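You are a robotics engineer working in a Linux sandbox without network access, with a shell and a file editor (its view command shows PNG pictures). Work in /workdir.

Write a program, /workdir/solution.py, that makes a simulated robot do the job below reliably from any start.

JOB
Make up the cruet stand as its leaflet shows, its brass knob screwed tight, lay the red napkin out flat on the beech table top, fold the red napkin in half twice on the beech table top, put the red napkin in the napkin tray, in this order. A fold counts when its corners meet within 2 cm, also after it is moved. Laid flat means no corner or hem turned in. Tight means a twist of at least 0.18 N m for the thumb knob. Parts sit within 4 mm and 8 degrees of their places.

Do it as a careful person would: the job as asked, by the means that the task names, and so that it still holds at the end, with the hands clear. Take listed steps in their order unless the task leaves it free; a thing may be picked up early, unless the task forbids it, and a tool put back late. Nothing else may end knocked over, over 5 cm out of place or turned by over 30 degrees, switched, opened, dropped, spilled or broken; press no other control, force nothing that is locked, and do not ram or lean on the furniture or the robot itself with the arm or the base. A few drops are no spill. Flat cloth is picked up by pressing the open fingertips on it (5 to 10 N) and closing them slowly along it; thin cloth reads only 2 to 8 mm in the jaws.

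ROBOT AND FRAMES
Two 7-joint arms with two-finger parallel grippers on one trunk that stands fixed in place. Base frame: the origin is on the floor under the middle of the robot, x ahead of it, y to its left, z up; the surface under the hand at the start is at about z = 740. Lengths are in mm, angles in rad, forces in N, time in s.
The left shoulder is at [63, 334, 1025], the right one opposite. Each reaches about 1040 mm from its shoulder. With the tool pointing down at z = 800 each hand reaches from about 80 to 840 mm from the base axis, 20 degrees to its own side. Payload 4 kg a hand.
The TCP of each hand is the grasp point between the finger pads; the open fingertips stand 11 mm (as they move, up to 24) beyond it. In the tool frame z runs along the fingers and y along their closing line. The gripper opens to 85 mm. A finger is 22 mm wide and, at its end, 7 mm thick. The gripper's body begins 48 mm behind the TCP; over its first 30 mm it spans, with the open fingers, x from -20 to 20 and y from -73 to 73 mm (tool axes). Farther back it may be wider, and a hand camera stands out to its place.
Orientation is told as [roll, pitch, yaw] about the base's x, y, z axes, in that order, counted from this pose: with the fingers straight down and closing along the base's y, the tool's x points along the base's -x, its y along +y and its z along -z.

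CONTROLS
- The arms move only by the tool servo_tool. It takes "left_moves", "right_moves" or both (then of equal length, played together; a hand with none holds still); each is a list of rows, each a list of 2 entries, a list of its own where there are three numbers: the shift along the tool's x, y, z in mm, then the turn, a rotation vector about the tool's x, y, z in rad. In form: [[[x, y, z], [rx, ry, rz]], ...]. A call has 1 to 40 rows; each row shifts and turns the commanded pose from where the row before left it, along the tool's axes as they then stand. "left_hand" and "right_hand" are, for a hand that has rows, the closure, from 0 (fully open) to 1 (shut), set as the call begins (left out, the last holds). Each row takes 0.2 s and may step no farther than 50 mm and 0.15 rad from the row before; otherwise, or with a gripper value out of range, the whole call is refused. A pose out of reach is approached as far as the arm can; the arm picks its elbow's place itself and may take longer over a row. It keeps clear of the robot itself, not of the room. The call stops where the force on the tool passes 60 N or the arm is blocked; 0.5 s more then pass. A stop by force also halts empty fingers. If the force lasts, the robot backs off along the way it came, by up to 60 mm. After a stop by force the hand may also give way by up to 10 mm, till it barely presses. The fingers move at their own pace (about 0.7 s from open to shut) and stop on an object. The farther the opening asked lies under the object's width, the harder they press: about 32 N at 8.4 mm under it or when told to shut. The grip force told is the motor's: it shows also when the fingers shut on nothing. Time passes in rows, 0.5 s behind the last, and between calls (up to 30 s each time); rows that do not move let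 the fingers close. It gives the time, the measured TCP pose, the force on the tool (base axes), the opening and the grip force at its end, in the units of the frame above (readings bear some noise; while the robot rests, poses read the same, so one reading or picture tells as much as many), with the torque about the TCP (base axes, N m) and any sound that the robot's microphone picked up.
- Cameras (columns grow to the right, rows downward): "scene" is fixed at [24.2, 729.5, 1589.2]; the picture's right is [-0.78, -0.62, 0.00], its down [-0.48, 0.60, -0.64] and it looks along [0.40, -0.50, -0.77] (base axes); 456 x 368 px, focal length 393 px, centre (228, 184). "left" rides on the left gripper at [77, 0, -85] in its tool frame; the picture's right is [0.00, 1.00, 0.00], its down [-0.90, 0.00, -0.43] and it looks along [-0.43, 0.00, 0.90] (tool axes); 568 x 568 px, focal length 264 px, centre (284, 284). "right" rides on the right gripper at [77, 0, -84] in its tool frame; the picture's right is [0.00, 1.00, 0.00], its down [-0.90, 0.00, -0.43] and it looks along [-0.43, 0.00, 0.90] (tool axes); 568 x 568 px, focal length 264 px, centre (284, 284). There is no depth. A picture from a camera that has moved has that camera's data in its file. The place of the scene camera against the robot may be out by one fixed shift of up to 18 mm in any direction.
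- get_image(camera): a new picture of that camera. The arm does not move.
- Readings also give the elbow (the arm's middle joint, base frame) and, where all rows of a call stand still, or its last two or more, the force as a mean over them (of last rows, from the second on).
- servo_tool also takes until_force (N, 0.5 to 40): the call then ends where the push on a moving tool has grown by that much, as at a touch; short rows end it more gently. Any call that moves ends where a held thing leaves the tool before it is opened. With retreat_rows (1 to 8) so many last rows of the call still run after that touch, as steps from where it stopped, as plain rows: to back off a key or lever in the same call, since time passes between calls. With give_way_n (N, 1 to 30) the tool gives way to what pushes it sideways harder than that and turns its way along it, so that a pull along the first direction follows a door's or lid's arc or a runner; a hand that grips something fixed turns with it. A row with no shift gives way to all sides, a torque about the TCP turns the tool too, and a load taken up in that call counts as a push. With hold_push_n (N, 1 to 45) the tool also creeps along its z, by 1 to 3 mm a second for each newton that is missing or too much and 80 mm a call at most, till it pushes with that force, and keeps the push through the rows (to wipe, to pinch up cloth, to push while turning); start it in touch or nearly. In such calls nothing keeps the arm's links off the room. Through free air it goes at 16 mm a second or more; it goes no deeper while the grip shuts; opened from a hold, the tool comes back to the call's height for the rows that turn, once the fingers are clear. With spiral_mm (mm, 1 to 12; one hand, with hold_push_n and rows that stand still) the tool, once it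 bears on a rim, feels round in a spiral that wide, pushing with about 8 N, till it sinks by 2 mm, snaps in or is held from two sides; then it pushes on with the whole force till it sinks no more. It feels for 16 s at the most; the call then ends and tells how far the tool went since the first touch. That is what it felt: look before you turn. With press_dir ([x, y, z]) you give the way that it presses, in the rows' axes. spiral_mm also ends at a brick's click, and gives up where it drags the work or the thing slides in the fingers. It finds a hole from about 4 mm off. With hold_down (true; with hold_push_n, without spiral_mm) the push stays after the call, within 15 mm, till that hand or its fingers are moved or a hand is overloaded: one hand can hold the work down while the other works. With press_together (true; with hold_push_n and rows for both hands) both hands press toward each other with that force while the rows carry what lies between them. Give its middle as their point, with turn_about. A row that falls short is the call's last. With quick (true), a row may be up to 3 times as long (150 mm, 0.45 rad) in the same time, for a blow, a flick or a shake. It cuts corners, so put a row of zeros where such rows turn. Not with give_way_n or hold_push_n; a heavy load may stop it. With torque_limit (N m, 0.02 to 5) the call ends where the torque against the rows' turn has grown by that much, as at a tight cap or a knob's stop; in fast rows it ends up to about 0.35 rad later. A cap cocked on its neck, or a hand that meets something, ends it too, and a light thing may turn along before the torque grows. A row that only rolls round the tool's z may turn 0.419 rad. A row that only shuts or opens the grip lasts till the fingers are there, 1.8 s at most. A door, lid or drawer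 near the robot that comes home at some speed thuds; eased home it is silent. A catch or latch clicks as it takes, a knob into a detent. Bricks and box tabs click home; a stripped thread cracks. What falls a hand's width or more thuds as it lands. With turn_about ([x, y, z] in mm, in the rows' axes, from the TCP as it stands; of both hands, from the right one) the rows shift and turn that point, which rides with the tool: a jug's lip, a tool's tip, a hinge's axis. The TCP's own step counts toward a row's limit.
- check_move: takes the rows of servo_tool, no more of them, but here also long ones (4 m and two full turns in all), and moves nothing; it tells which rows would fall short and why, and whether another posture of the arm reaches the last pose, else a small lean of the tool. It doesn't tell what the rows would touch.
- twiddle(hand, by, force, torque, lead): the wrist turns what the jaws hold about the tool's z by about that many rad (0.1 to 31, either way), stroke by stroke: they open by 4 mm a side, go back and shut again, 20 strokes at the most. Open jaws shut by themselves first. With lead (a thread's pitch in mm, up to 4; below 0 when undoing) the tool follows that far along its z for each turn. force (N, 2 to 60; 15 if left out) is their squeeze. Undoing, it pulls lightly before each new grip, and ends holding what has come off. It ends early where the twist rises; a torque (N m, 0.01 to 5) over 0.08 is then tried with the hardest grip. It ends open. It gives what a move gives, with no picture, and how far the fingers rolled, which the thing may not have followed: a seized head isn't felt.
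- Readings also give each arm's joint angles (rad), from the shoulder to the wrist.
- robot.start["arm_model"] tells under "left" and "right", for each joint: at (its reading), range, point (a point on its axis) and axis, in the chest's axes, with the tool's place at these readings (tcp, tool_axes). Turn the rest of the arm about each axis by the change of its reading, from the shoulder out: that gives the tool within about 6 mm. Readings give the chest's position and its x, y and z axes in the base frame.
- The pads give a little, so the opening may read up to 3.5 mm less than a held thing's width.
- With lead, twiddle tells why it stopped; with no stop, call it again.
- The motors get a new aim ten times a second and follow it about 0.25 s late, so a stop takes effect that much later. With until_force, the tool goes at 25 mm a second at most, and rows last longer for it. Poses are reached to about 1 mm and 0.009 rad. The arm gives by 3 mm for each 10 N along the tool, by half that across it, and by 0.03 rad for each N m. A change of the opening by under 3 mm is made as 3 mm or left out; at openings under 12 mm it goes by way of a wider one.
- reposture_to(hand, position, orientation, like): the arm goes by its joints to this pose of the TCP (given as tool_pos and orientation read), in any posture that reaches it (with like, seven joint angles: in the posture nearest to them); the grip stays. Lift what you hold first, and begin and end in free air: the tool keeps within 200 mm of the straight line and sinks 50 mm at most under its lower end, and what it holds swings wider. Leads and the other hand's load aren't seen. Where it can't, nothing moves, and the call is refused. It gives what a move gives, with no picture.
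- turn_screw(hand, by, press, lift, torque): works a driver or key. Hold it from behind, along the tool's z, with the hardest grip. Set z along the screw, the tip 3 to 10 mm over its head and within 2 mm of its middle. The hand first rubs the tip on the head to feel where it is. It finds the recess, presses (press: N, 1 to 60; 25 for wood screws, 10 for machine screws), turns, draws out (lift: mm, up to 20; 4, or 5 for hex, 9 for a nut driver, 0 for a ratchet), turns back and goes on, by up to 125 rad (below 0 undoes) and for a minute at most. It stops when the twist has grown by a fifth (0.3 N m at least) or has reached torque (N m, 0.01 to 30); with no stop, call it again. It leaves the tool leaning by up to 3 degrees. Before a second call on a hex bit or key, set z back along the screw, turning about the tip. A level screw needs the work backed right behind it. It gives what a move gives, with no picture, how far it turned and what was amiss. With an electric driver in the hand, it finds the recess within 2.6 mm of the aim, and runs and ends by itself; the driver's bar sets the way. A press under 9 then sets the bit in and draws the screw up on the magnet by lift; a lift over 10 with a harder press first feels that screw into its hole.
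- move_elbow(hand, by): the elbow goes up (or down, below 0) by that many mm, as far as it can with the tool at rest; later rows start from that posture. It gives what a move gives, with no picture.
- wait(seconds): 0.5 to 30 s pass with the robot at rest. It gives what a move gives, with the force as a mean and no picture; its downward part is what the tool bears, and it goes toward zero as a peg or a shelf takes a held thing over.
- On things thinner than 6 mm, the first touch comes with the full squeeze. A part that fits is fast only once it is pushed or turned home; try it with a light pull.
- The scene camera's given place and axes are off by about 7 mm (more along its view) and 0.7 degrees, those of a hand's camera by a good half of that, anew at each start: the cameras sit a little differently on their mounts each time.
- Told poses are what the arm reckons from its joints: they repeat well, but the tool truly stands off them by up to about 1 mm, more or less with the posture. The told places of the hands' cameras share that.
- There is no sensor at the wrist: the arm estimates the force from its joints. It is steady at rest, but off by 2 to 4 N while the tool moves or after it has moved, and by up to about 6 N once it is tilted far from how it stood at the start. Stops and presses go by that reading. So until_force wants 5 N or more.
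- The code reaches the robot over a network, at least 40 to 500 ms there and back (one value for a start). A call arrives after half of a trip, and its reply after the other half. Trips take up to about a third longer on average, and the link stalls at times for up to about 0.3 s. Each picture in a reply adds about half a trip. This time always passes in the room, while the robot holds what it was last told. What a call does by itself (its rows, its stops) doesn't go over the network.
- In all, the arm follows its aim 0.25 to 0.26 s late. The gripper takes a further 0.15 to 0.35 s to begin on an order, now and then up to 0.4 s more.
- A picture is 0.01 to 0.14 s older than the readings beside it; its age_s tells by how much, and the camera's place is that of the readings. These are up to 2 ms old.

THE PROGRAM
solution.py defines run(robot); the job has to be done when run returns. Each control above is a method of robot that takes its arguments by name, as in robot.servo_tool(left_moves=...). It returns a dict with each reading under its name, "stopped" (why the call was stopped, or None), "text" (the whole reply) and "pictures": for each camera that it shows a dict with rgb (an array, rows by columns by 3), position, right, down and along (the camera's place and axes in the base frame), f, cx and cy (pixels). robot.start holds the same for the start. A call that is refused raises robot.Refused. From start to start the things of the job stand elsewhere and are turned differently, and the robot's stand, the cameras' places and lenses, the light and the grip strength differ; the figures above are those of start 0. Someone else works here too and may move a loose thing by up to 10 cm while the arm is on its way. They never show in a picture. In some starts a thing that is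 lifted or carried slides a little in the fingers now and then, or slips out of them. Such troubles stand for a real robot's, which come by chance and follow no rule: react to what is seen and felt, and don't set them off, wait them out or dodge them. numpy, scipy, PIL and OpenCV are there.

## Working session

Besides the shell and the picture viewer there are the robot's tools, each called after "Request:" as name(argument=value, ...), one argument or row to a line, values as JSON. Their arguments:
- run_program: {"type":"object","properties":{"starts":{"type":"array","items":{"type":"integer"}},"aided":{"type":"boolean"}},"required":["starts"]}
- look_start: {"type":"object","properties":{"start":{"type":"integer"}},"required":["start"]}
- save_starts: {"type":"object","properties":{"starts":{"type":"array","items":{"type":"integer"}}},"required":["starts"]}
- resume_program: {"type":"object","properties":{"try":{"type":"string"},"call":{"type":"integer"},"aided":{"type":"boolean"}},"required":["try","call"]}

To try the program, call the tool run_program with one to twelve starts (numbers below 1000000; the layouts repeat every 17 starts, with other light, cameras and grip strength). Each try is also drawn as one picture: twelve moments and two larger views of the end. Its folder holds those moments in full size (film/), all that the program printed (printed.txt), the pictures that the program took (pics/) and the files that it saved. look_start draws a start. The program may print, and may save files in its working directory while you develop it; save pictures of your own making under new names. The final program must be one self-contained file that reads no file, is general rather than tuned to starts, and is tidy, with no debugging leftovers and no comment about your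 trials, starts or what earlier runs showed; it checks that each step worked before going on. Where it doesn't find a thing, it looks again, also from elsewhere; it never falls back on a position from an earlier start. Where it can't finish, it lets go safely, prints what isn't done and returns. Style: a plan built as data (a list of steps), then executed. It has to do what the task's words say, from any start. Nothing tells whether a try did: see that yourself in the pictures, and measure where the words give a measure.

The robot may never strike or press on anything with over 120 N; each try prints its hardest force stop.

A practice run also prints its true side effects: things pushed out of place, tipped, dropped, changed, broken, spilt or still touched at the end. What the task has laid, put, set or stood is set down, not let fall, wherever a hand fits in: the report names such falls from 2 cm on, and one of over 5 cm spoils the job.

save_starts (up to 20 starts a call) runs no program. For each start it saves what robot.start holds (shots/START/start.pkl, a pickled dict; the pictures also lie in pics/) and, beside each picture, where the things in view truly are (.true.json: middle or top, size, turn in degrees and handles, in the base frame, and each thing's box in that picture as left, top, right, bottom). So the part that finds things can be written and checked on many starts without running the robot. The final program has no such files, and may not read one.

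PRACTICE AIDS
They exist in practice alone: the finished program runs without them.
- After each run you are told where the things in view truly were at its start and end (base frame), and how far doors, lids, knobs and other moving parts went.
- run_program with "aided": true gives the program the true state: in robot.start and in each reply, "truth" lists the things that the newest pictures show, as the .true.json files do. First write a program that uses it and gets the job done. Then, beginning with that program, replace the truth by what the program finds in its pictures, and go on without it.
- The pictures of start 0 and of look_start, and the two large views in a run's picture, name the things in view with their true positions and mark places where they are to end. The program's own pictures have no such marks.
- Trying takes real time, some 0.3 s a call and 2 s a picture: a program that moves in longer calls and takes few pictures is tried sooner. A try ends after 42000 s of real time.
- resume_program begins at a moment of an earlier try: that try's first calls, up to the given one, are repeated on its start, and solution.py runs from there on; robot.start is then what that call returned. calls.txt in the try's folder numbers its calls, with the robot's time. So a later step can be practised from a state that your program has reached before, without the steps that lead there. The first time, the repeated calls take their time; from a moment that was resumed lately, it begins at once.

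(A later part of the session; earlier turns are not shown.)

```bash
cd /workdir && cat src/d_place.py src/e_cruet.py
```

```text
# ---------------------------------------------------------------- the workplace

CLEAR = ROD_TOP + 24
PARKED = {"left": np.array([400.0, 420.0, 1080.0]), "right": np.array([400.0, -420.0, 1080.0])}


class Workplace:
    """The robot at the table: looking, and crossing the table above all that stands on it."""

    def __init__(self, robot):
        self.body = Body(robot)
        self.eyes = {hand: Eye() for hand in HANDS}
        self.table = None

    def look(self, hand):
        picture = self.body.call("get_image", camera=hand)["pictures"][hand]
        return View(picture, self.eyes[hand], self.body.pose(hand), self.body.width(hand))

    def travel(self, hand, position, axes, level=CLEAR + 14, opening=None):
        """Rise to a level and cross to above a position; the hand turns only well back from the leaflet."""
        body = self.body
        here, start_axes = body.aim[hand]
        start, end = at(here, max(here[2], level)), at(position, max(position[2], level))

        def kept_back(point):
            limit = self.table.leaflet_foot - 40 + 0.37 * (point[2] - 900) if self.table else np.inf
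            return np.r_[min(point[0], limit), point[1:]] if point[2] < 1040 else point

        for point, wanted, crossing in ((start, start_axes, False), (kept_back(start), start_axes, False),
                                        (kept_back(end), axes, True), (end, axes, False)):
            if crossing or np.linalg.norm(point - body.aim[hand][0]) > 1:
                body.go(hand, point, body.leaning(hand, point, wanted, 0.985), unwind=crossing,
                        opening=opening if crossing else None, then=[(position, axes)])

    def view_from(self, hand, position, axes):
        self.travel(hand, position, axes, opening=FULL_OPENING)
        return self.look(hand)

    def lower(self, hand, position, axes, force=10):
        """Go down to a pose, feeling for things in the way."""
        for _ in range(3):
            before = self.body.pose(hand)[0]
            if not self.body.go(hand, position, axes, step=20, until_force=force):
                return
            if np.linalg.norm(self.body.pose(hand)[0] - before) < 6:
                break
        raise Failed(f"something is in the way of the {hand} hand")

    def park(self, hand):
        self.travel(hand, PARKED[hand], TOOL_DOWN)


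# ---------------------------------------------------------------- making up the cruet stand

PAD = 12.0
YAWS = np.radians(np.arange(0, 360, 7.5))
TIP_LEAN = np.radians(62)
THREAD_LEAD, KNOB_TORQUE = 1.5, 0.3


class Cruet:
    """The left hand's work on the cruet stand."""

    hand = "left"

    def __init__(self, place):
        self.place, self.body = place, place.body
        self.stand, self.board, self.held = None, np.zeros((0, 3)), None
        self.loose, self.fitted, self.surveys = {}, [], 0

    # ---- looking

    def survey(self):
        """Look over the left half of the table from four sides, each time from a little elsewhere."""
        place, eye = self.place, self.place.eyes[self.hand]
        aside = 45 * heading(2.4 * self.surveys) * min(self.surveys, 1)
        self.surveys += 1
        place.park("right")
        views = [place.view_from(self.hand, aside + [x, y, 1090], down(0, lean))
                 for x, y, lean in ((420, 470, 0), (420, 110, 0), (610, 110, 0.2), (610, 470, 0.2))]
        if self.stand is None:
            calibrate(eye, views)
            stand = find_stand(views)
            place.table = Table(views, stand)
            close = [place.view_from(self.hand, at(stand.middle - 20 * heading(yaw), 930), down(yaw))
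                     for yaw in (0, 2.1, -2.1)]
            stand = read_wells(close, find_stand(close[-1:]))
            unmoved = [view for view in views + close if fit_stand([view], stand)[1] > 60]
            self.stand = refine_mount(eye, stand, views, unmoved)
        else:
            self.stand = find_stand(views, self.stand)
        self.loose = {}
        for shape in SHAPES:
            part = None if shape in self.fitted else self.search(views, shape)
            if part:
                self.loose[shape] = part
        if POST in self.loose and self.loose[POST].foot[2] > BOARD_TOP - 4:
            self.board = fit_board(views, self.loose[POST])

    def search(self, views, shape, near=None):
        """Find a loose part on the table, else on the stand."""
        def allowed(points):
            fine = self.place.table.may_bear(points) & ((self.stand.outside_by(points) < 4) == on_stand)
            if near is not None:
                fine &= np.linalg.norm((points - near)[..., :2], axis=-1) < 140
            for other in [part for part in self.loose.values() if part.shape is not shape] + self.fitted_parts():
                for share in (-0.3, 0, 0.3):
                    along = other.middle + other.axis * share * other.shape.height
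                    fine &= np.linalg.norm((points - along)[..., :2], axis=-1) > other.shape.radius + 6
            return fine

        for on_stand, grounds in ((False, [TABLE, BOARD_TOP] if shape is POST else [TABLE]),
                                  (True, [STAND_TOP, WELL_FLOOR])):
            part = find_part(views, shape, allowed, grounds)
            if part or near is not None and self.stand.outside_by(near) > 30:
                return part
        return None

    def views_around(self, point, height):
        """Three pictures of a place: from either side, and last from over it."""
        return [self.place.view_from(self.hand, at(point + offset, height), TOOL_DOWN)
                for offset in ([10, -75, 0], [10, 75, 0], [0, 0, 0])]

    def examine(self, shape):
        """Find a loose part and take a close look at it."""
        for _ in range(4):
            if shape not in self.loose:
                self.survey()
            rough = self.loose.pop(shape, None)
            if rough is None:
                continue
            views = self.views_around(rough.middle, CLEAR + 14)
            found = self.search(views, shape, near=rough.middle)
            if found and apart(found.middle, rough.middle) < 30:
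                part = study_part(views, found)
                if shape is KNOB and 0.5 < part.tilt < 2.6 and part.axis @ rough.axis < 0:
                    part = Part(shape, part.middle, -part.swing, part.score)
                if min(part.shows_in([view]) for view in views) > 0.1:
                    self.loose[shape] = part
                    return part
            if found:
                self.loose[shape] = found
        raise Failed(f"the {shape.name} was not found")

    def home(self, shape):
        """A part as it sits when it is fitted."""
        if shape in BOTTLES:
            return Part(shape, self.stand.seat(shape.tint) + UP * shape.height / 2)
        return Part(shape, self.stand.middle + UP * (shape.height / 2 + (POST.height if shape is KNOB else 0)))

    def fitted_parts(self):
        return [self.home(shape) for shape in self.fitted]

    def look_at_stand(self):
        views = self.views_around(self.stand.middle - [25, 0, 0], 950)
        try:
            self.stand = find_stand(views, self.stand)
        except Failed:
            self.survey()
            views = self.views_around(self.stand.middle - [25, 0, 0], 950)
            self.stand = find_stand(views, self.stand)
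        return views

    def is_home(self, views, shape):
        home = self.home(shape)
        part = fit_outline(views, home, np.eye(3), [1, 1, 3, FIXED, FIXED], (5, 3, 2))
        return part.score + 0.4 * part.shows_in(views) > 0.48 and np.linalg.norm(part.middle - home.middle) < 5

    # ---- choosing poses

    def obstacles(self, without):
        parts = [part for part in (*self.loose.values(), *self.fitted_parts()) if part.shape is not without]
        return np.vstack([self.stand.cloud(), self.board, self.place.table.leaflet_cloud()]
                         + [part.cloud() for part in parts])

    def rate(self, poses, opening, cloud):
        """How good these poses are for the hand, by room around it, reach and wrist; below 0 is no good."""
        arm, worth = self.body.arms[self.hand], []
        for position, axes in poses:
            near = cloud[np.linalg.norm(cloud - position, axis=1) < 330]
            room = clearance(position, axes, opening, near) if len(near) else np.inf
            if room < 1.5 or arm.stretch(position, axes) > 0.99:
                return -1.0
            joints, miss = self.body.foresee(self.hand, [(position, axes)])
            worth.append(20 + min(room, 12) - 30 * max(abs(wrap(joints[6])) - 2.6, 0) - min(miss, 30))
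        return min(worth)

    def grip_pose(self, part, axes):
        """The pose that has a part's gripping place between the pads, with the fingers off the ground."""
        shape = part.shape
        height = shape.grip_height if part.tilt < 2 else shape.height - shape.grip_height
        position = part.foot + part.axis * height - PAD * axes[:, 2]
        ground = max(part.middle[2] - shape.half_height(part.tilt), TABLE)
        return at(position, max(position[2], ground + 2.5 + droop(axes, 2 * shape.radius))), axes

    def grip_from_above(self, part, leans=(0.0,)):
        outward = bearing(part.middle - self.body.arms[self.hand].shoulder)
        lying = 0.5 < part.tilt < 2.6
        yaws = bearing(part.axis) + np.add.outer([0, np.pi], [-0.2, 0, 0.2]).ravel() if lying else YAWS
        cloud, opening = self.obstacles(part.shape), 2 * part.shape.radius + 18
        for lean in leans:
            options = [self.grip_pose(part, down(yaw, lean, outward)) for yaw in yaws]
            rated = [(self.rate([pose], opening, cloud) + np.cos(yaw) - 40 * abs(pose[1][2, 1]) * (not lying)
                      - 10 * abs(pose[1][:, 1] @ part.axis) * lying, pose) for yaw, pose in zip(yaws, options)]
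            worth, pose = max(rated, key=lambda option: option[0])
            if worth > 5:
                return pose
        return None

    def tipping(self, part, way, cloud):
        """The worth, grip and turn for tipping a part so that its end that points along `way` comes down."""
        shape = part.shape
        grip = self.grip_pose(part, down(way + np.pi, TIP_LEAN, way))
        swing = turn(np.cross(UP, heading(way)) * np.pi / 2)
        after = (grip[0] + UP * max(shape.grip_height - shape.radius, 3), swing @ grip[1])
        return self.rate([grip, after], 2 * shape.radius + 18, cloud), grip, swing

    def tipping_ways(self, spot):
        """The headings in which the arm can tip a thing: about at right angles to its reach."""
        return bearing(spot - self.body.arms[self.hand].shoulder) + np.array([-1.2, -0.8, -1.6, 1.2, 0.8, 1.6])

    def best_tipping(self, part):
        ways = self.tipping_ways(part.middle) if part.tilt > 2.6 else [bearing(-part.axis)]
        cloud = self.obstacles(part.shape)
        worth, grip, swing = max((self.tipping(part, way, cloud) for way in ways), key=lambda option: option[0])
        return (grip, swing) if worth > 25 else None

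    def free_spots(self, cloud):
        """A few places on the table with much room around them, at an easy reach; the best first."""
        table = self.place.table
        spots = mesh(np.arange(table.front + 90, table.leaflet_foot - 80, 20),
                     np.arange(table.left - 520, table.left - 60, 20), TABLE).reshape(-1, 3)
        room = np.linalg.norm(spots[:, None, :2] - cloud[None, ::3, :2], axis=2).min(1)
        reach = np.linalg.norm((spots - self.body.arms[self.hand].shoulder)[:, :2], axis=1)
        chosen = []
        for index in np.argsort(np.maximum(np.abs(reach - 510) - 60, 0) - np.minimum(room, 110)):
            if len(chosen) < 8 and room[index] > 45 and all(apart(spots[index], other) > 55 for other in chosen):
                chosen.append(spots[index])
        if not chosen:
            raise Failed("there is no free spot on the table")
        return chosen

    # ---- handling

    def in_hand(self):
        position, axes = self.body.pose(self.hand)
        return self.held.moved(position, axes)

    def hold(self, part):
        position, axes = self.body.pose(self.hand)
        self.held = part.moved(-axes.T @ position, axes.T)

    def check_width(self, shape):
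        if not -8 < self.body.width(self.hand) - 2 * shape.radius < 5:
            raise Failed(f"the {shape.name} is not between the fingers")

    def pick_up(self, part, grip):
        body, place, hand, shape = self.body, self.place, self.hand, part.shape
        position, axes = grip
        place.travel(hand, position, axes, CLEAR + droop(axes, 0), opening=2 * shape.radius + 18)
        place.lower(hand, position, axes)
        body.settle(hand, position, axes)
        views = [place.look(hand)]
        seen = fit_outline(views, part, np.eye(3), [3, 3, FIXED, FIXED, FIXED])
        if seen.shows_in(views) < 0.15 or apart(seen.middle, part.middle) > 6:
            raise Failed(f"the {shape.name} is no longer where it was")
        if apart(seen.middle, part.middle) < 2.5:
            seen = part
        body.settle(hand, position + seen.middle - part.middle, axes)
        body.jaws(hand, 0)
        self.check_width(shape)
        del self.loose[shape]
        self.hold(seen)
        self.held = self.held.moved([0, -self.held.middle[1], 0], np.eye(3))
        body.shift(hand, 25 * UP, step=10)
        self.check_width(shape)

    def carry(self, position, axes):
        """Bring the held part over a position, above all else on the table."""
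        level = CLEAR + max(np.linalg.norm(self.held.cloud(), axis=1).max(), droop(axes, 0))
        self.place.travel(self.hand, position, axes, level)
        self.check_width(self.held.shape)

    def release(self):
        self.body.jaws(self.hand, 2 * self.held.shape.radius + 14)
        self.held = None
        position, axes = self.body.aim[self.hand]
        above = at(position, max(position[2] + 15, CLEAR + droop(axes, 0)))
        self.body.go(self.hand, above, self.body.leaning(self.hand, above, axes, 0.99), step=25)

    def touch_down(self, lowest, highest, force=6):
        """Lower the hand till the part bears, which it can between two heights of the TCP; gives the height."""
        for _ in range(5):
            touched = self.body.go(self.hand, at(self.body.aim[self.hand][0], lowest), until_force=force)
            if not touched or self.body.pose(self.hand)[0][2] < highest:
                break
        return self.body.pose(self.hand)[0][2]

    def set_down(self, spot, axes):
        """Put the held part on the table at a spot, with the hand in these axes."""
        part = self.held.moved(np.zeros(3), axes)
        position = at(spot, TABLE + part.shape.half_height(part.tilt)) - part.middle
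        self.place.lower(self.hand, position + 14 * UP, axes)
        self.touch_down(position[2] - 10, position[2] + 8)
        self.loose[part.shape] = self.in_hand()
        self.release()

    def put_aside(self):
        """Take the held part to a free spot; unless it is upright, to one where it can be tipped up."""
        part, axes = self.in_hand(), self.body.aim[self.hand][1]
        shape, cloud = part.shape, self.obstacles(part.shape)
        spots = self.free_spots(cloud)
        spot = spots[0]
        if part.tilt > 0.5:
            def worth(option):
                middles, swings = resting(shape, np.array([[*option[0][:2], option[1] + np.pi]]), TABLE, np.pi / 2)
                return round(self.tipping(Part(shape, middles[0], swings[0]), option[1], cloud)[0])

            spot, way = max(((spot, way) for spot in spots for way in self.tipping_ways(spot)), key=worth)
            if part.tilt < 2.6:
                axes = turn(UP * (way - bearing(-part.axis))) @ axes
        self.carry(at(spot - axes @ self.held.middle, CLEAR), axes)
        self.set_down(spot, axes)

    def fetch(self, shape):
        """Get a part upright into the hand, first standing it up or bringing it in reach if need be."""
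        for _ in range(7):
            part = self.examine(shape)
            grip = self.grip_from_above(part) if part.tilt < 0.1 else None
            if grip:
                return self.pick_up(part, grip)
            tip = self.best_tipping(part) if part.tilt > 0.5 else None
            if tip:
                grip, swing = tip
                self.pick_up(part, grip)
                self.body.shift(self.hand, 35 * UP, step=15)
                self.body.go(self.hand, self.body.aim[self.hand][0], swing @ grip[1], swing=0.1)
                self.set_down(part.middle, swing @ grip[1])
                continue
            grip = self.grip_from_above(part, leans=(0.0, 0.25, 0.5))
            if grip is None:
                raise Failed(f"there is no room for the fingers around the {shape.name}")
            self.pick_up(part, grip)
            self.put_aside()
        raise Failed(f"the {shape.name} would not stand upright")

    def pose_over(self, foot, axes):
        """The TCP position that puts the held part's foot at a point."""
        return foot - axes @ self.held.foot

    def present(self, shape, entry):
        """Bring the held part's foot just over the place where it goes in, at the height `entry`."""
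        cloud, home = self.obstacles(shape), self.home(shape)
        inward = bearing(self.stand.middle - home.middle) if shape in BOTTLES else 0.0

        def worth(yaw):
            poses = [(self.pose_over(at(home.foot, z), down(yaw)), down(yaw)) for z in (home.foot[2], entry + 10)]
            rating = self.rate(poses, 2 * shape.radius + 14, cloud[cloud[:, 2] > STAND_TOP])
            return rating + 4 * np.cos(yaw - inward) if rating > 0 else -9

        yaw = max(YAWS, key=worth)
        if worth(yaw) < 0:
            raise Failed(f"the hand has no way to the place of the {shape.name}")
        axes = down(yaw)
        self.carry(self.pose_over(home.foot, axes), axes)
        view = self.place.look(self.hand)
        self.stand = find_stand([view], self.stand)
        if apart(self.home(shape).middle, home.middle) > 8:
            return self.present(shape, entry)
        slid = max((self.in_hand().moved(-UP * by, np.eye(3)) for by in range(-2, 22, 2)),
                   key=lambda part: fit_outline([view], part, axes, [FIXED] * 5, (2,)).score)
        seen = fit_outline([view], slid, axes, [0.1, FIXED, 3, FIXED, FIXED], (3, 2))
        if seen.score < 0.3:
            raise Failed(f"the {shape.name} has turned in the fingers")
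        self.hold(seen)
        position = self.pose_over(at(self.home(shape).foot, entry + 6), axes)
        self.place.lower(self.hand, position, axes)
        self.body.settle(self.hand, position, axes)
        return position[2] - 6

    def insert(self, shape, entry):
        """Lower the held part into its place, feeling for the opening if it meets the rim."""
        rim = self.present(shape, entry)
        seated = rim - entry + self.home(shape).foot[2]
        height = self.touch_down(seated - 8, rim + 4)
        if height > rim - 6:
            self.body.play({self.hand: [self.body.aim[self.hand]] * 2}, hold_push_n=8, spiral_mm=5)
        if height > seated + 2:
            height = self.touch_down(seated - 8, seated + 4, force=9)
        if height > seated + 5:
            raise Failed(f"the {shape.name} does not go home")

    # ---- steps

    def fit(self, shape):
        """Put the post over the rod, or a bottle into the well of its colour."""
        if shape not in self.loose and self.is_home(self.look_at_stand(), shape):
            return self.fitted.append(shape)
        self.fetch(shape)
        self.insert(shape, STAND_TOP if shape in BOTTLES else ROD_TOP)
        self.release()
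        if not self.is_home(self.look_at_stand(), shape):
            raise Failed(f"the {shape.name} does not sit in its place")
        self.fitted.append(shape)

    def knob_height(self):
        """How far the knob stands over its seat, or None if it isn't on the rod."""
        views, home = self.look_at_stand(), self.home(KNOB)
        rough = max((home.moved(UP * rise, np.eye(3)) for rise in range(0, 15, 2)),
                    key=lambda part: part.shows_in(views, alone=True))
        part = fit_outline(views, rough, np.eye(3), [2, 2, 4, FIXED, FIXED], (4, 3, 2))
        on_rod = part.shows_in(views) > 0.3 and apart(part.middle, home.middle) < 4
        return part.middle[2] - home.middle[2] if on_rod else None

    def twist_knob(self, by):
        """Turn the knob on; tells whether it came tight."""
        reply = self.body.call("twiddle", hand=self.hand, by=by, lead=THREAD_LEAD, torque=KNOB_TORQUE)
        self.body.aim[self.hand] = self.body.pose(self.hand)
        return "torque asked for" in (reply["stopped"] or "")

    def start_knob(self):
        if KNOB not in self.loose and self.knob_height() is not None:
            return
        self.fetch(KNOB)
        rim = self.present(KNOB, ROD_TOP)
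        if self.touch_down(rim - 8, rim + 4, force=5) < rim - 6:
            raise Failed("the knob missed the rod")
        self.twist_knob(9)
        self.release()
        if self.knob_height() is None:
            raise Failed("the knob did not take the thread")

    def tighten_knob(self):
        rise = self.knob_height()
        if rise is None:
            self.start_knob()
            rise = self.knob_height() or 0.0
        position = self.home(KNOB).middle + UP * (rise + PAD + 1)
        self.place.travel(self.hand, position, TOOL_DOWN, ROD_TOP + 55, opening=44)
        self.place.lower(self.hand, position, TOOL_DOWN)
        self.body.settle(self.hand, position, TOOL_DOWN)
        tight = any(self.twist_knob(31) for _ in range(5))
        self.body.shift(self.hand, 45 * UP, step=20)
        rise = self.knob_height()
        if not tight or rise is None or rise > 3.5:
            raise Failed("the knob is not screwed down tight")
        self.fitted = [shape for shape in self.fitted if shape is not KNOB] + [KNOB]

    def let_go(self):
        """Set down what the hand still holds and draw it clear; what is known of the parts no longer counts."""
        if self.held is not None and self.body.width(self.hand) > 8:
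            self.put_aside()
        self.held, self.loose = None, {}
        position, axes = self.body.aim[self.hand]
        if position[2] < CLEAR and self.body.now[self.hand + "_grip_force"] > 3:
            self.body.jaws(self.hand, min(self.body.width(self.hand) + 16, FULL_OPENING))
        self.place.travel(self.hand, position, axes, CLEAR + 40)
```

```bash
cd /workdir && cat src/z_dev.py exp/c4.py mk.sh ds.py m.py; cat exp/common.py
```

```text
# ---- development aids
import time as _time, json as _json, pickle as _pickle, os as _os
_call=Body.call
_n=[0]
def log(*a):
    with open('log.txt','a') as f: _print(*a,file=f)
import builtins as _b
_print=_b.print
def _logged(self,control,**a):
    t=_time.time(); r=_call(self,control,**a); _n[0]+=1
    hs=[h for h in HANDS if h+'_moves' in a or a.get('hand')==h]
    if control=='get_image':
        if SAVE_PICS:
            c=dict(r['pictures'][a['camera']]); c['png']=cv2.imencode('.png',c.pop('rgb'))[1]
            with open('data.pkl','ab') as f: _pickle.dump(dict(n=_n[0],cam=a['camera'],pic=c,truth=r.get('truth'),tag=TAG[0],now={k:v for k,v in self.now.items() if k.startswith(('left_','right_'))}),f)
        n=[t for t in (r.get('truth') or []) if t['name']=='red napkin']
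        if DEV_LOG: log(f'#{_n[0]}   pic',a['camera'],*([n[0].get('own_corners'),n[0].get('lies_open')] if n else []))
        return r
    extra={k:str(v)[:150] for k,v in r.items() if not k.startswith(('left_','right_','chest','left joints','right joints','stopped')) and k not in('text','truth','pictures','time_s')}
    if DEV_LOG and 'time_s' in r: log(f"#{_n[0]} {r['time_s']} {control[:5]}",*[f"{h[0].upper()}{len(a.get(h+'_moves',[]))} {np.round(r[h+'_tool_pos'],1).tolist()} {np.round(r[h+'_orientation'],2).tolist()} q{np.round(r[h+'_joint angles'][3:],1).tolist()} F{np.round(r[h+'_wrist_force']).astype(int).tolist()} w{r[h+'_grip_width']} g{r[h+'_grip_force']}" for h in hs],(r['stopped'] or '')[:75],f'[{_time.time()-t:.0f}s]',extra or '')
    return r
DEV_LOG=True
SAVE_PICS=True
TAG=['']
Body.call=_logged
_init=Body.__init__
def _init2(self,robot):
    if 'arm_model' not in robot.start:
        robot.start['arm_model']=_pickle.load(open('/workdir/shots/0/start.pkl','rb'))['arm_model']
    if 'left_tool_pos' not in robot.start: robot.start.update(robot.wait(seconds=0.5))
    _init(self,robot)
Body.__init__=_init2
def thing(b,name):
    for t in b.now.get('truth') or []:
        if t['name']==name and 'centre' in t: return t
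def pic(b,c): return b.call('get_image',camera=c)['pictures'][c]
KN={}
def T(b):
    for t in b.now.get('truth') or []:
        if 'centre' in t: KN[t['name']]=t
def cmp(tag,part):
    t=KN.get(part.shape.name)
    log('   ',tag,part.shape.name,np.round(part.middle,1),'tilt',round(np.degrees(part.tilt)),'axis',np.round(part.axis,2),'score',round(part.score,2),*(['err',np.round(part.middle-t['centre'],1),'true tilt',t['tilt']] if t else []))
def wrapm(cls,name,after):
    f=getattr(cls,name)
    def g(self,*a,**k):
        r=f(self,*a,**k); after(self,r,*a); return r
    setattr(cls,name,g)
wrapm(Workplace,'look',lambda s,r,*a:T(s.body))
wrapm(Cruet,'examine',lambda s,r,*a:cmp('EXAM',r))
def _pres(s,r,shape,entry):
    TAG[0]='aimed:'+shape.name; s.place.look('left'); TAG[0]=''
    st=KN['cruet stand']; y=np.radians(st['yaw']); c=np.array(st['centre']); t=np.array(KN[shape.name]['centre'])
    goal=min([c+54.5*heading(y+np.pi/4+i*np.pi/2) for i in range(4)]+[c],key=lambda g:apart(g,t)); R=s.body.pose('left')[1]
    log('    AIM',shape.name,'miss(tool)',np.round(R.T@at(t-goal,0),1)[:2],'hand err',np.round(R.T@(s.in_hand().middle-t),1),'stand err',np.round(R.T@at(s.stand.middle-c,0),1)[:2],'score',round(s.held.score,2))
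wrapm(Cruet,'present',_pres)
def _home(s,r,v,sh):
    p=fit_outline(v,s.home(sh),np.eye(3),[1,1,3,FIXED,FIXED],(5,3,2)); log('    HOME',sh.name,r,np.round(p.middle-s.home(sh).middle,1),round(p.score,2),round(p.shows_in(v),2))
wrapm(Cruet,'is_home',_home)
wrapm(Cruet,'knob_height',lambda s,r:log('    KNOBH',r,KN['thumb knob']['centre']))
wrapm(Cruet,'survey',lambda s,r:log('    SURV',*["%s %.0f t%.0f %.2f"%(p.shape.name[:4],np.linalg.norm(p.middle-KN[p.shape.name]["centre"]),p.tilt,p.score) for p in s.loose.values()]))
def attempt(c,name,f,*a,tries=3):
    for i in range(tries):
        log('== STEP',name)
        try: f(*a); return True
        except Failed as e:
            log('!! FAILED',name,e); print('retry',name,':',e)
            try: c.let_go()
            except Failed as e: log('!! LETGO FAILED',e); print('letgo',e)
    print('GAVE UP',name); return False
def cruet_steps(c):
    return [('survey',c.survey),('post',c.fit,POST),('knob',c.start_knob),('tighten',c.tighten_knob)]+[(s.name,c.fit,s) for s in BOTTLES]
def run(robot):
    w=Workplace(robot); c=Cruet(w)
    for st in cruet_steps(c):
        if not attempt(c,*st): return
    print('done')
#!/bin/bash
cd /workdir; cat src/[a-y]_*.py src/z_dev.py "$@" > solution.py; python3 -m py_compile solution.py
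import pickle,cv2,numpy as np,glob
def items(run):
    with open(f'/workdir/runs/{run}/data.pkl','rb') as f:
        while True:
            try: d=pickle.load(f)
            except EOFError: return
            d['run']=run; yield d
def dec(d):
    c=dict(d['pic']); c['rgb']=cv2.imdecode(c.pop('png'),1)
    return {k:(np.array(v,float) if isinstance(v,(list,tuple)) else v) for k,v in c.items()}
def tr(d,name):
    for t in d['truth'] or []:
        if t['name']==name and 'centre' in t: return t
def runs(p): return sorted((r.split('/')[-2] for r in glob.glob(f'/workdir/runs/{p}*/data.pkl')),key=lambda r:(r[:3],int(r.split('start')[1])))
def sheet(ims,cols,out='/workdir/v/a.png',rgb=True):
    H=max(i.shape[0] for i in ims);W=max(i.shape[1] for i in ims)
    ims=[cv2.copyMakeBorder(i,0,H-i.shape[0],0,W-i.shape[1],0) for i in ims]
    while len(ims)%cols: ims.append(ims[0]*0)
    im=np.vstack([np.hstack(ims[i:i+cols]) for i in range(0,len(ims),cols)])
    cv2.imwrite(out,im[:,:,::-1] if rgb else im)
#!/usr/bin/env python3
# m.py out cols scale [rot] files...
import sys,cv2,numpy as np
out,cols,sc=sys.argv[1],int(sys.argv[2]),float(sys.argv[3]); fs=sys.argv[4:]; rot=False
if fs[0]=='rot': rot=True; fs=fs[1:]
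ims=[]
for f in fs:
    crop=None
    if '@' in f: f,c=f.split('@'); crop=[int(x) for x in c.split(',')]
    im=cv2.imread(f)
    if crop: im=im[crop[1]:crop[3],crop[0]:crop[2]]
    if rot: im=im[::-1,::-1].copy()
    im=cv2.resize(im,None,fx=sc,fy=sc,interpolation=cv2.INTER_CUBIC if sc>1 else cv2.INTER_AREA)
    cv2.putText(im,f.split('/')[-1][:-4][:22],(3,14),0,.45,(0,255,255),1)
    ims.append(im)
H=max(i.shape[0] for i in ims);W=max(i.shape[1] for i in ims)
ims=[cv2.copyMakeBorder(i,0,H-i.shape[0],0,W-i.shape[1],0) for i in ims]
while len(ims)%cols: ims.append(ims[0]*0)
cv2.imwrite(out,np.vstack([np.hstack(ims[i:i+cols]) for i in range(0,len(ims),cols)]))
def tab(b):
    for t in b.robot.start.get('truth') or []:
        if t['name']=='beech table top': return np.array(t['top'])
def corners(b): return np.array(thing(b,'red napkin')['own_corners'])
def lean_for(b,h,p,yaw,lim=0.96):
    d=bearing(np.array(p)-b.arms[h].shoulder)
    for l in np.arange(0,0.9,0.05):
        R=down(yaw,l,d)
        if b.arms[h].stretch(np.array(p,float),R)<lim: break
    return R
def best_yaw(b,h,p,yaws):
    return min(yaws,key=lambda y: abs(wrap(b.foresee(h,[(p,down(y))])[0][6])))
def pinch(b,h,xy,yaw,z=740,op=40):
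    yaw=best_yaw(b,h,at(xy,z+80),[yaw,yaw+np.pi])
    R=lean_for(b,h,at(xy,z+80),yaw)
    tipp=at(xy,z)
    b.go(h,tipp-R[:,2]*90,R,opening=op,unwind=True)
    b.go(h,tipp-R[:,2]*35,R)
    b.go(h,tipp-R[:,2]*10,until_force=6)
    b.jaws(h,0,rows=3,hold_push_n=6)
    return yaw
def top_view(b,h,c,z=1030):
    o='left' if h=='right' else 'right'
    p=np.array([min(c[0],560),c[1],z]); b.go(h,p,lean_for(b,h,p,0),opening=85,unwind=True); return pic(b,h)
def park(b,h):
    s=1 if h=='left' else -1
    b.go(h,[400,s*380,1080],down(0),unwind=True)
def two_lay(b,ctr,yl,yr,S=285,sep=230):
    # hands hold an edge; lay toward +x
    x0=ctr[0]-S/2
    def both(x,z,sep,lean=0,**k):
        return b.move({'left':([x,ctr[1]+sep/2,z],down(yl,lean,0)),'right':([x,ctr[1]-sep/2,z],down(yr,lean,0))},**k)
    both(x0+40,1090,sep-40,step=30)
    both(x0+40,1090,sep+90,step=10,until_force=5)
    s=b.pose('left')[0][1]-b.pose('right')[0][1]; log('sep',s); pic(b,'left')
    s-=8
    both(x0,740+S+30,s,step=25)
    both(x0+S*0.15,740+S*0.85,s,step=20)
    both(x0+S*0.6,740+S*0.4,s,step=20)
    both(x0+S-5,772,s,step=20)
    b.play({h:[b.aim[h]] for h in HANDS},{h:40 for h in HANDS})
    b.move({h:(b.aim[h][0]+[15,0,80],None) for h in HANDS})
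def near(b,h,y):
    y0=bearing(-b.aim[h][1][:,0]); return y if abs(wrap(y-y0))<np.pi/2 else y+np.pi
def pinch2(b,pts,yaw,op=40,z=740,F=6):
    Y={h:best_yaw(b,h,at(p,z+80),[yaw,yaw+np.pi]) for h,p in pts.items()}
    R={h:lean_for(b,h,at(p,z+80),Y[h]) for h,p in pts.items()}
    for h,p in pts.items():
        b.go(h,at(p,z)-R[h][:,2]*120,R[h],opening=op,unwind=True)
    for h,p in pts.items():
        b.go(h,at(p,z)-R[h][:,2]*35); b.go(h,at(p,z)-R[h][:,2]*10,until_force=6); b.jaws(h,0,rows=3,hold_push_n=F)
    return Y
def lay2(b,ctr,Y,S=285):
    x0=ctr[0]-S/2
    def both(x,z,sep,lean=0,**k):
        return b.move({'left':([x,ctr[1]+sep/2,z],down(Y['left'],lean,0)),'right':([x,ctr[1]-sep/2,z],down(Y['right'],lean,0))},**k)
    sep=apart(b.aim['left'][0],b.aim['right'][0])
    b.move({h:(b.aim[h][0]+[0,0,130],None) for h in HANDS},step=25)
    both(x0+40,1070,sep-15,step=30)
    both(x0+40,1070,sep+90,step=10,until_force=5)
    s=b.pose('left')[0][1]-b.pose('right')[0][1]; log('sep',s); pic(b,'left')
    s-=16
    both(x0-40,740+S+35,s,step=25)
    both(x0+S*0.15,740+S*0.8,s,step=20)
    both(x0+S*0.6,740+S*0.3,s,step=20)
    both(x0+S-40,780,s,step=20)
    both(x0+S-15,768,s,step=10)
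    b.play({h:[b.aim[h]] for h in HANDS},{h:45 for h in HANDS})
    b.move({h:(b.aim[h][0]+[0,0,80],None) for h in HANDS})
def lay3(b,ctr,Y,S=300,endlean=0.6):
    x0=ctr[0]-S/2
    def both(x,z,sep,lean=0,**k):
        R={h:down(Y[h],lean,np.pi) for h in HANDS}
        return b.move({h:(np.array([x,ctr[1]+s*sep/2,z])-R[h][:,2]*24,R[h]) for h,s in zip(HANDS,(1,-1))},**k)
    sep=apart(b.aim['left'][0],b.aim['right'][0])
    b.move({h:(b.aim[h][0]+[0,0,40],None) for h in HANDS},step=20); pic(b,'left'); pic(b,'right')
    b.move({h:(b.aim[h][0]+[0,0,100],None) for h in HANDS},step=25)
    both(x0+40,1070,sep-15,step=30)
    both(x0+40,1070,sep+90,step=10,until_force=5)
    s=b.pose('left')[0][1]-b.pose('right')[0][1]; log('sep',s); pic(b,'left')
    s-=12
    both(x0-60,740+S+20,s,step=25)
    both(x0+60,740+S*0.8,s,step=20)
    both(x0+S*0.65,740+S*0.3,s,step=20)
    both(x0+S-50,765,s,endlean,step=20)
    both(x0+S-12,750,s,endlean,step=10)
    b.play({h:[b.aim[h]] for h in HANDS},{h:16 for h in HANDS})
    b.move({h:(b.aim[h][0]+[30,0,25],None) for h in HANDS},step=10)
    b.move({h:(b.aim[h][0]+[-30,0,80],None) for h in HANDS})
def lay4(b,ctr,Y,S=300):
    x0=ctr[0]+S/2
    def both(x,z,sep,lean=0,**k):
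        R={h:down(Y[h],lean,0) for h in HANDS}
        return b.move({h:(np.array([x,ctr[1]+s*sep/2,z])-R[h][:,2]*24,R[h]) for h,s in zip(HANDS,(1,-1))},**k)
    sep=apart(b.aim['left'][0],b.aim['right'][0])
    b.move({h:(b.aim[h][0]+[0,0,140],None) for h in HANDS},step=25)
    both(x0-40,1060,sep-15,0.5,step=30)
    both(x0-40,1060,sep+90,0.5,step=10,until_force=5)
    s=b.pose('left')[0][1]-b.pose('right')[0][1]; log('sep',s); pic(b,'left')
    s-=12
    both(x0+40,740+S+10,s,0.6,step=25)
    both(x0-80,740+S*0.75,s,0.3,step=20)
    both(x0-S*0.7,740+S*0.25,s,step=20)
    both(x0-S+50,758,s,step=20)
    both(x0-S+12,745,s,step=10)
    b.play({h:[b.aim[h]] for h in HANDS},{h:40 for h in HANDS})
    b.move({h:(b.aim[h][0]+[0,0,80],None) for h in HANDS})
def lay5(b,ctr,Y,S=300):
    x0=ctr[0]-S/2
    def both(x,z,sep,lean=0,**k):
        R={h:down(Y[h],lean,0) for h in HANDS}
        return b.move({h:(np.array([x,ctr[1]+s*sep/2,z])-R[h][:,2]*24,R[h]) for h,s in zip(HANDS,(1,-1))},**k)
    sep=apart(b.aim['left'][0],b.aim['right'][0])
    b.move({h:(b.aim[h][0]+[0,0,20],None) for h in HANDS},step=25)
    both(x0+150,980,sep-8,step=30)
    both(x0,1080,sep-8,step=30); pic(b,'scene')
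    both(x0,1080,sep+90,step=10,until_force=5)
    s=b.pose('left')[0][1]-b.pose('right')[0][1]; log('sep',s); pic(b,'scene')
    s-=12
    both(x0-90,740+S+15,s,step=25); pic(b,'scene')
    both(x0+40,740+S*0.8,s,step=20); pic(b,'scene')
    both(x0+S*0.6,740+S*0.25,s,step=20); pic(b,'scene')
    both(x0+S-60,755,s,step=20)
    both(x0+S-12,745,s,step=10)
    b.play({h:[b.aim[h]] for h in HANDS},{h:40 for h in HANDS})
    b.move({h:(b.aim[h][0]+[0,0,80],None) for h in HANDS})
def touch(b,h,p,R,op):
    z=at(p,741.5)-R[:,2]*tip_reach(op)+UP*11*abs(R[2,0])
    b.go(h,z+UP*8,R); 
    for i in range(3):
        if b.go(h,z-UP*10,R,until_force=6) and b.pose(h)[0][2]<z[2]+3: break
def pinch3(b,pts,R,op=46,F=6):
    for h,p in pts.items(): b.go(h,at(p,850),R[h],opening=op,unwind=True)
    for h,p in pts.items():
        touch(b,h,p,R[h],op); b.jaws(h,0,rows=3,hold_push_n=F)
def closeup(b,h,p,z=900,yaw=0):
    b.go(h,at(p,z),lean_for(b,h,at(p,z),yaw),opening=85,unwind=True); pic(b,h)
```

```bash
cd /workdir && grep -n "STEP\|FAILED\|EXAM" runs/020_start10/log.txt | cut -c1-200 | head -30; grep -n -B14 -A8 "FAILED" runs/020_start10/log.txt | cut -c1-330 | head -60
```

```text
1:== STEP survey
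21:== STEP post
28:    EXAM handle post [464.1 329.3 796. ] tilt 0 axis [-0.  0.  1.] score 0.78 err [0.1 0.3 0. ] true tilt 0
56:== STEP knob
63:    EXAM thumb knob [354.1 390.  750.6] tilt 180 axis [ 0.  0. -1.] score 0.88 err [ 1.1 -0.  -0.4] true tilt 180
73:!! FAILED knob the left hand cannot reach [348. 399. 824.]
75:!! LETGO FAILED the left hand cannot reach [347. 399. 921.]
76:== STEP knob
78:!! FAILED knob the left hand cannot reach [345. 399. 904.]
80:!! LETGO FAILED the left hand cannot reach [343. 400. 921.]
81:== STEP knob
83:!! FAILED knob the left hand cannot reach [342. 400. 904.]
85:!! LETGO FAILED the left hand cannot reach [340. 401. 921.]
59-#52 97.5 servo L4 [362.8, 465.9, 902.7] [0.0, -0.01, 0.0] q[2.1, -0.5, 0.9, -2.2] F[-2, 0, 0] w85.3 g0.0  [2s] 
60-#53   pic left [[682.0, -197.0, 759.0], [629.0, -377.0, 756.0], [782.0, -439.0, 757.0], [809.0, -262.0, 757.0]] 0.32
61-#54 98.9 servo L2 [352.4, 391.1, 902.8] [0.0, -0.01, 0.0] q[2.2, -0.4, 0.8, -2.4] F[0, 1, 0] w85.3 g0.0  [1s] 
62-#55   pic left [[682.0, -197.0, 759.0], [629.0, -377.0, 756.0], [782.0, -439.0, 757.0], [809.0, -262.0, 757.0]] 0.32
63-    EXAM thumb knob [354.1 390.  750.6] tilt 180 axis [ 0.  0. -1.] score 0.88 err [ 1.1 -0.  -0.4] true tilt 180
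64-#56 100.4 servo L1 [352.5, 390.8, 909.9] [0.0, -0.01, 0.0] q[2.2, -0.4, 0.9, -2.5] F[-2, -1, 1] w85.3 g0.1  [1s] 
65-#57 104.4 servo L17 [348.8, 397.8, 909.2] [-0.02, 1.08, 2.11] q[2.3, -1.0, 1.9, -2.9] F[-1, 2, -1] w45.4 g0.0  [3s] 
66-#58 111.8 servo L8 [348.7, 398.5, 761.6] [-0.02, 1.08, 2.1] q[2.2, -1.3, 1.7, -2.7] F[0, 0, 0] w45.4 g0.1  [5s] 
67-#59 112.6 servo L1 [348.6, 398.4, 763.1] [-0.0, 1.08, 2.12] q[2.2, -1.3, 1.7, -2.7] F[0, -1, -1] w45.4 g0.1  [1s] 
68-#60   pic left [[682.0, -197.0, 759.0], [629.0, -377.0, 756.0], [782.0, -439.0, 757.0], [809.0, -262.0, 757.0]] 0.32
69-#61 114.8 servo L1 [348.7, 398.4, 763.2] [-0.0, 1.08, 2.12] q[2.2, -1.3, 1.7, -2.7] F[-2, -1, -1] w27.4 g33.7  [2s] 
70-#62 116.1 servo L3 [348.2, 398.8, 788.7] [-0.0, 1.08, 2.12] q[2.2, -1.2, 1.7, -2.8] F[-1, 2, -3] w27.4 g34.1  [1s] 
71-#63 117.3 servo L3 [347.8, 398.3, 822.9] [0.01, 1.08, 2.13] q[2.2, -1.2, 1.8, -2.8] F[-1, 0, -2] w27.4 g33.6  [1s] 
72-#64 119.7 servo L16 [347.2, 398.8, 823.2] [-0.0, 0.38, 2.13] q[2.4, -1.2, 2.1, -3.1] F[-2, -1, -1] w27.4 g33.8  [3s] {'left hand out of reach, approached as far as the arm can': 'row 8 (row 8: joint 6, 7 at its end (1 is at the shoulder); short by 1.0 mm and 0.087 rad)'}
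73:!! FAILED knob the left hand cannot reach [348. 399. 824.]
74-#65 120.8 servo L3 [345.2, 399.1, 844.4] [-0.0, 0.39, 2.12] q[2.4, -1.1, 2.0, -3.1] F[-1, 0, 0] w27.4 g33.0  [1s] {'left hand out of reach, approached as far as the arm can': 'row 1 (row 1: joint 6, 7 at its end (1 is at the shoulder); short by 11.0 mm and 0.0 rad)'}
75:!! LETGO FAILED the left hand cannot reach [347. 399. 921.]
76-== STEP knob
77-#66 121.6 servo L2 [342.8, 399.7, 864.4] [-0.01, 0.39, 2.12] q[2.4, -1.1, 2.0, -3.1] F[0, 0, 0] w27.4 g33.8  [1s] {'left hand out of reach, approached as far as the arm can': 'row 1 (row 1: joint 6, 7 at its end (1 is at the shoulder); short by 11.0 mm and 0.0 rad)'}
78:!! FAILED knob the left hand cannot reach [345. 399. 904.]
79-#67 122.7 servo L2 [341.7, 399.9, 873.6] [-0.01, 0.39, 2.12] q[2.4, -1.0, 2.0, -3.1] F[-1, -1, -1] w27.4 g33.8  [1s] {'left hand out of reach, approached as far as the arm can': 'row 1 (row 1: joint 6, 7 at its end (1 is at the shoulder); short by 19.0 mm and 0.0 rad)'}
80:!! LETGO FAILED the left hand cannot reach [343. 400. 921.]
81-== STEP knob
82-#68 123.7 servo L1 [340.3, 400.6, 882.6] [-0.02, 0.4, 2.1] q[2.3, -1.0, 2.0, -3.1] F[0, -1, -1] w27.4 g33.7  [1s] {'left hand out of reach, approached as far as the arm can': 'row 1 (row 1: joint 6, 7 at its end (1 is at the shoulder); short by 21.0 mm and 0.0 rad)'}
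83:!! FAILED knob the left hand cannot reach [342. 400. 904.]
84-#69 124.7 servo L1 [338.8, 400.8, 891.8] [-0.02, 0.4, 2.1] q[2.3, -1.0, 2.0, -3.1] F[-1, 0, -1] w27.4 g33.8  [1s] {'left hand out of reach, approached as far as the arm can': 'row 1 (row 1: joint 6, 7 at its end (1 is at the shoulder); short by 29.0 mm and 0.0 rad)'}
85:!! LETGO FAILED the left hand cannot reach [340. 401. 921.]
```

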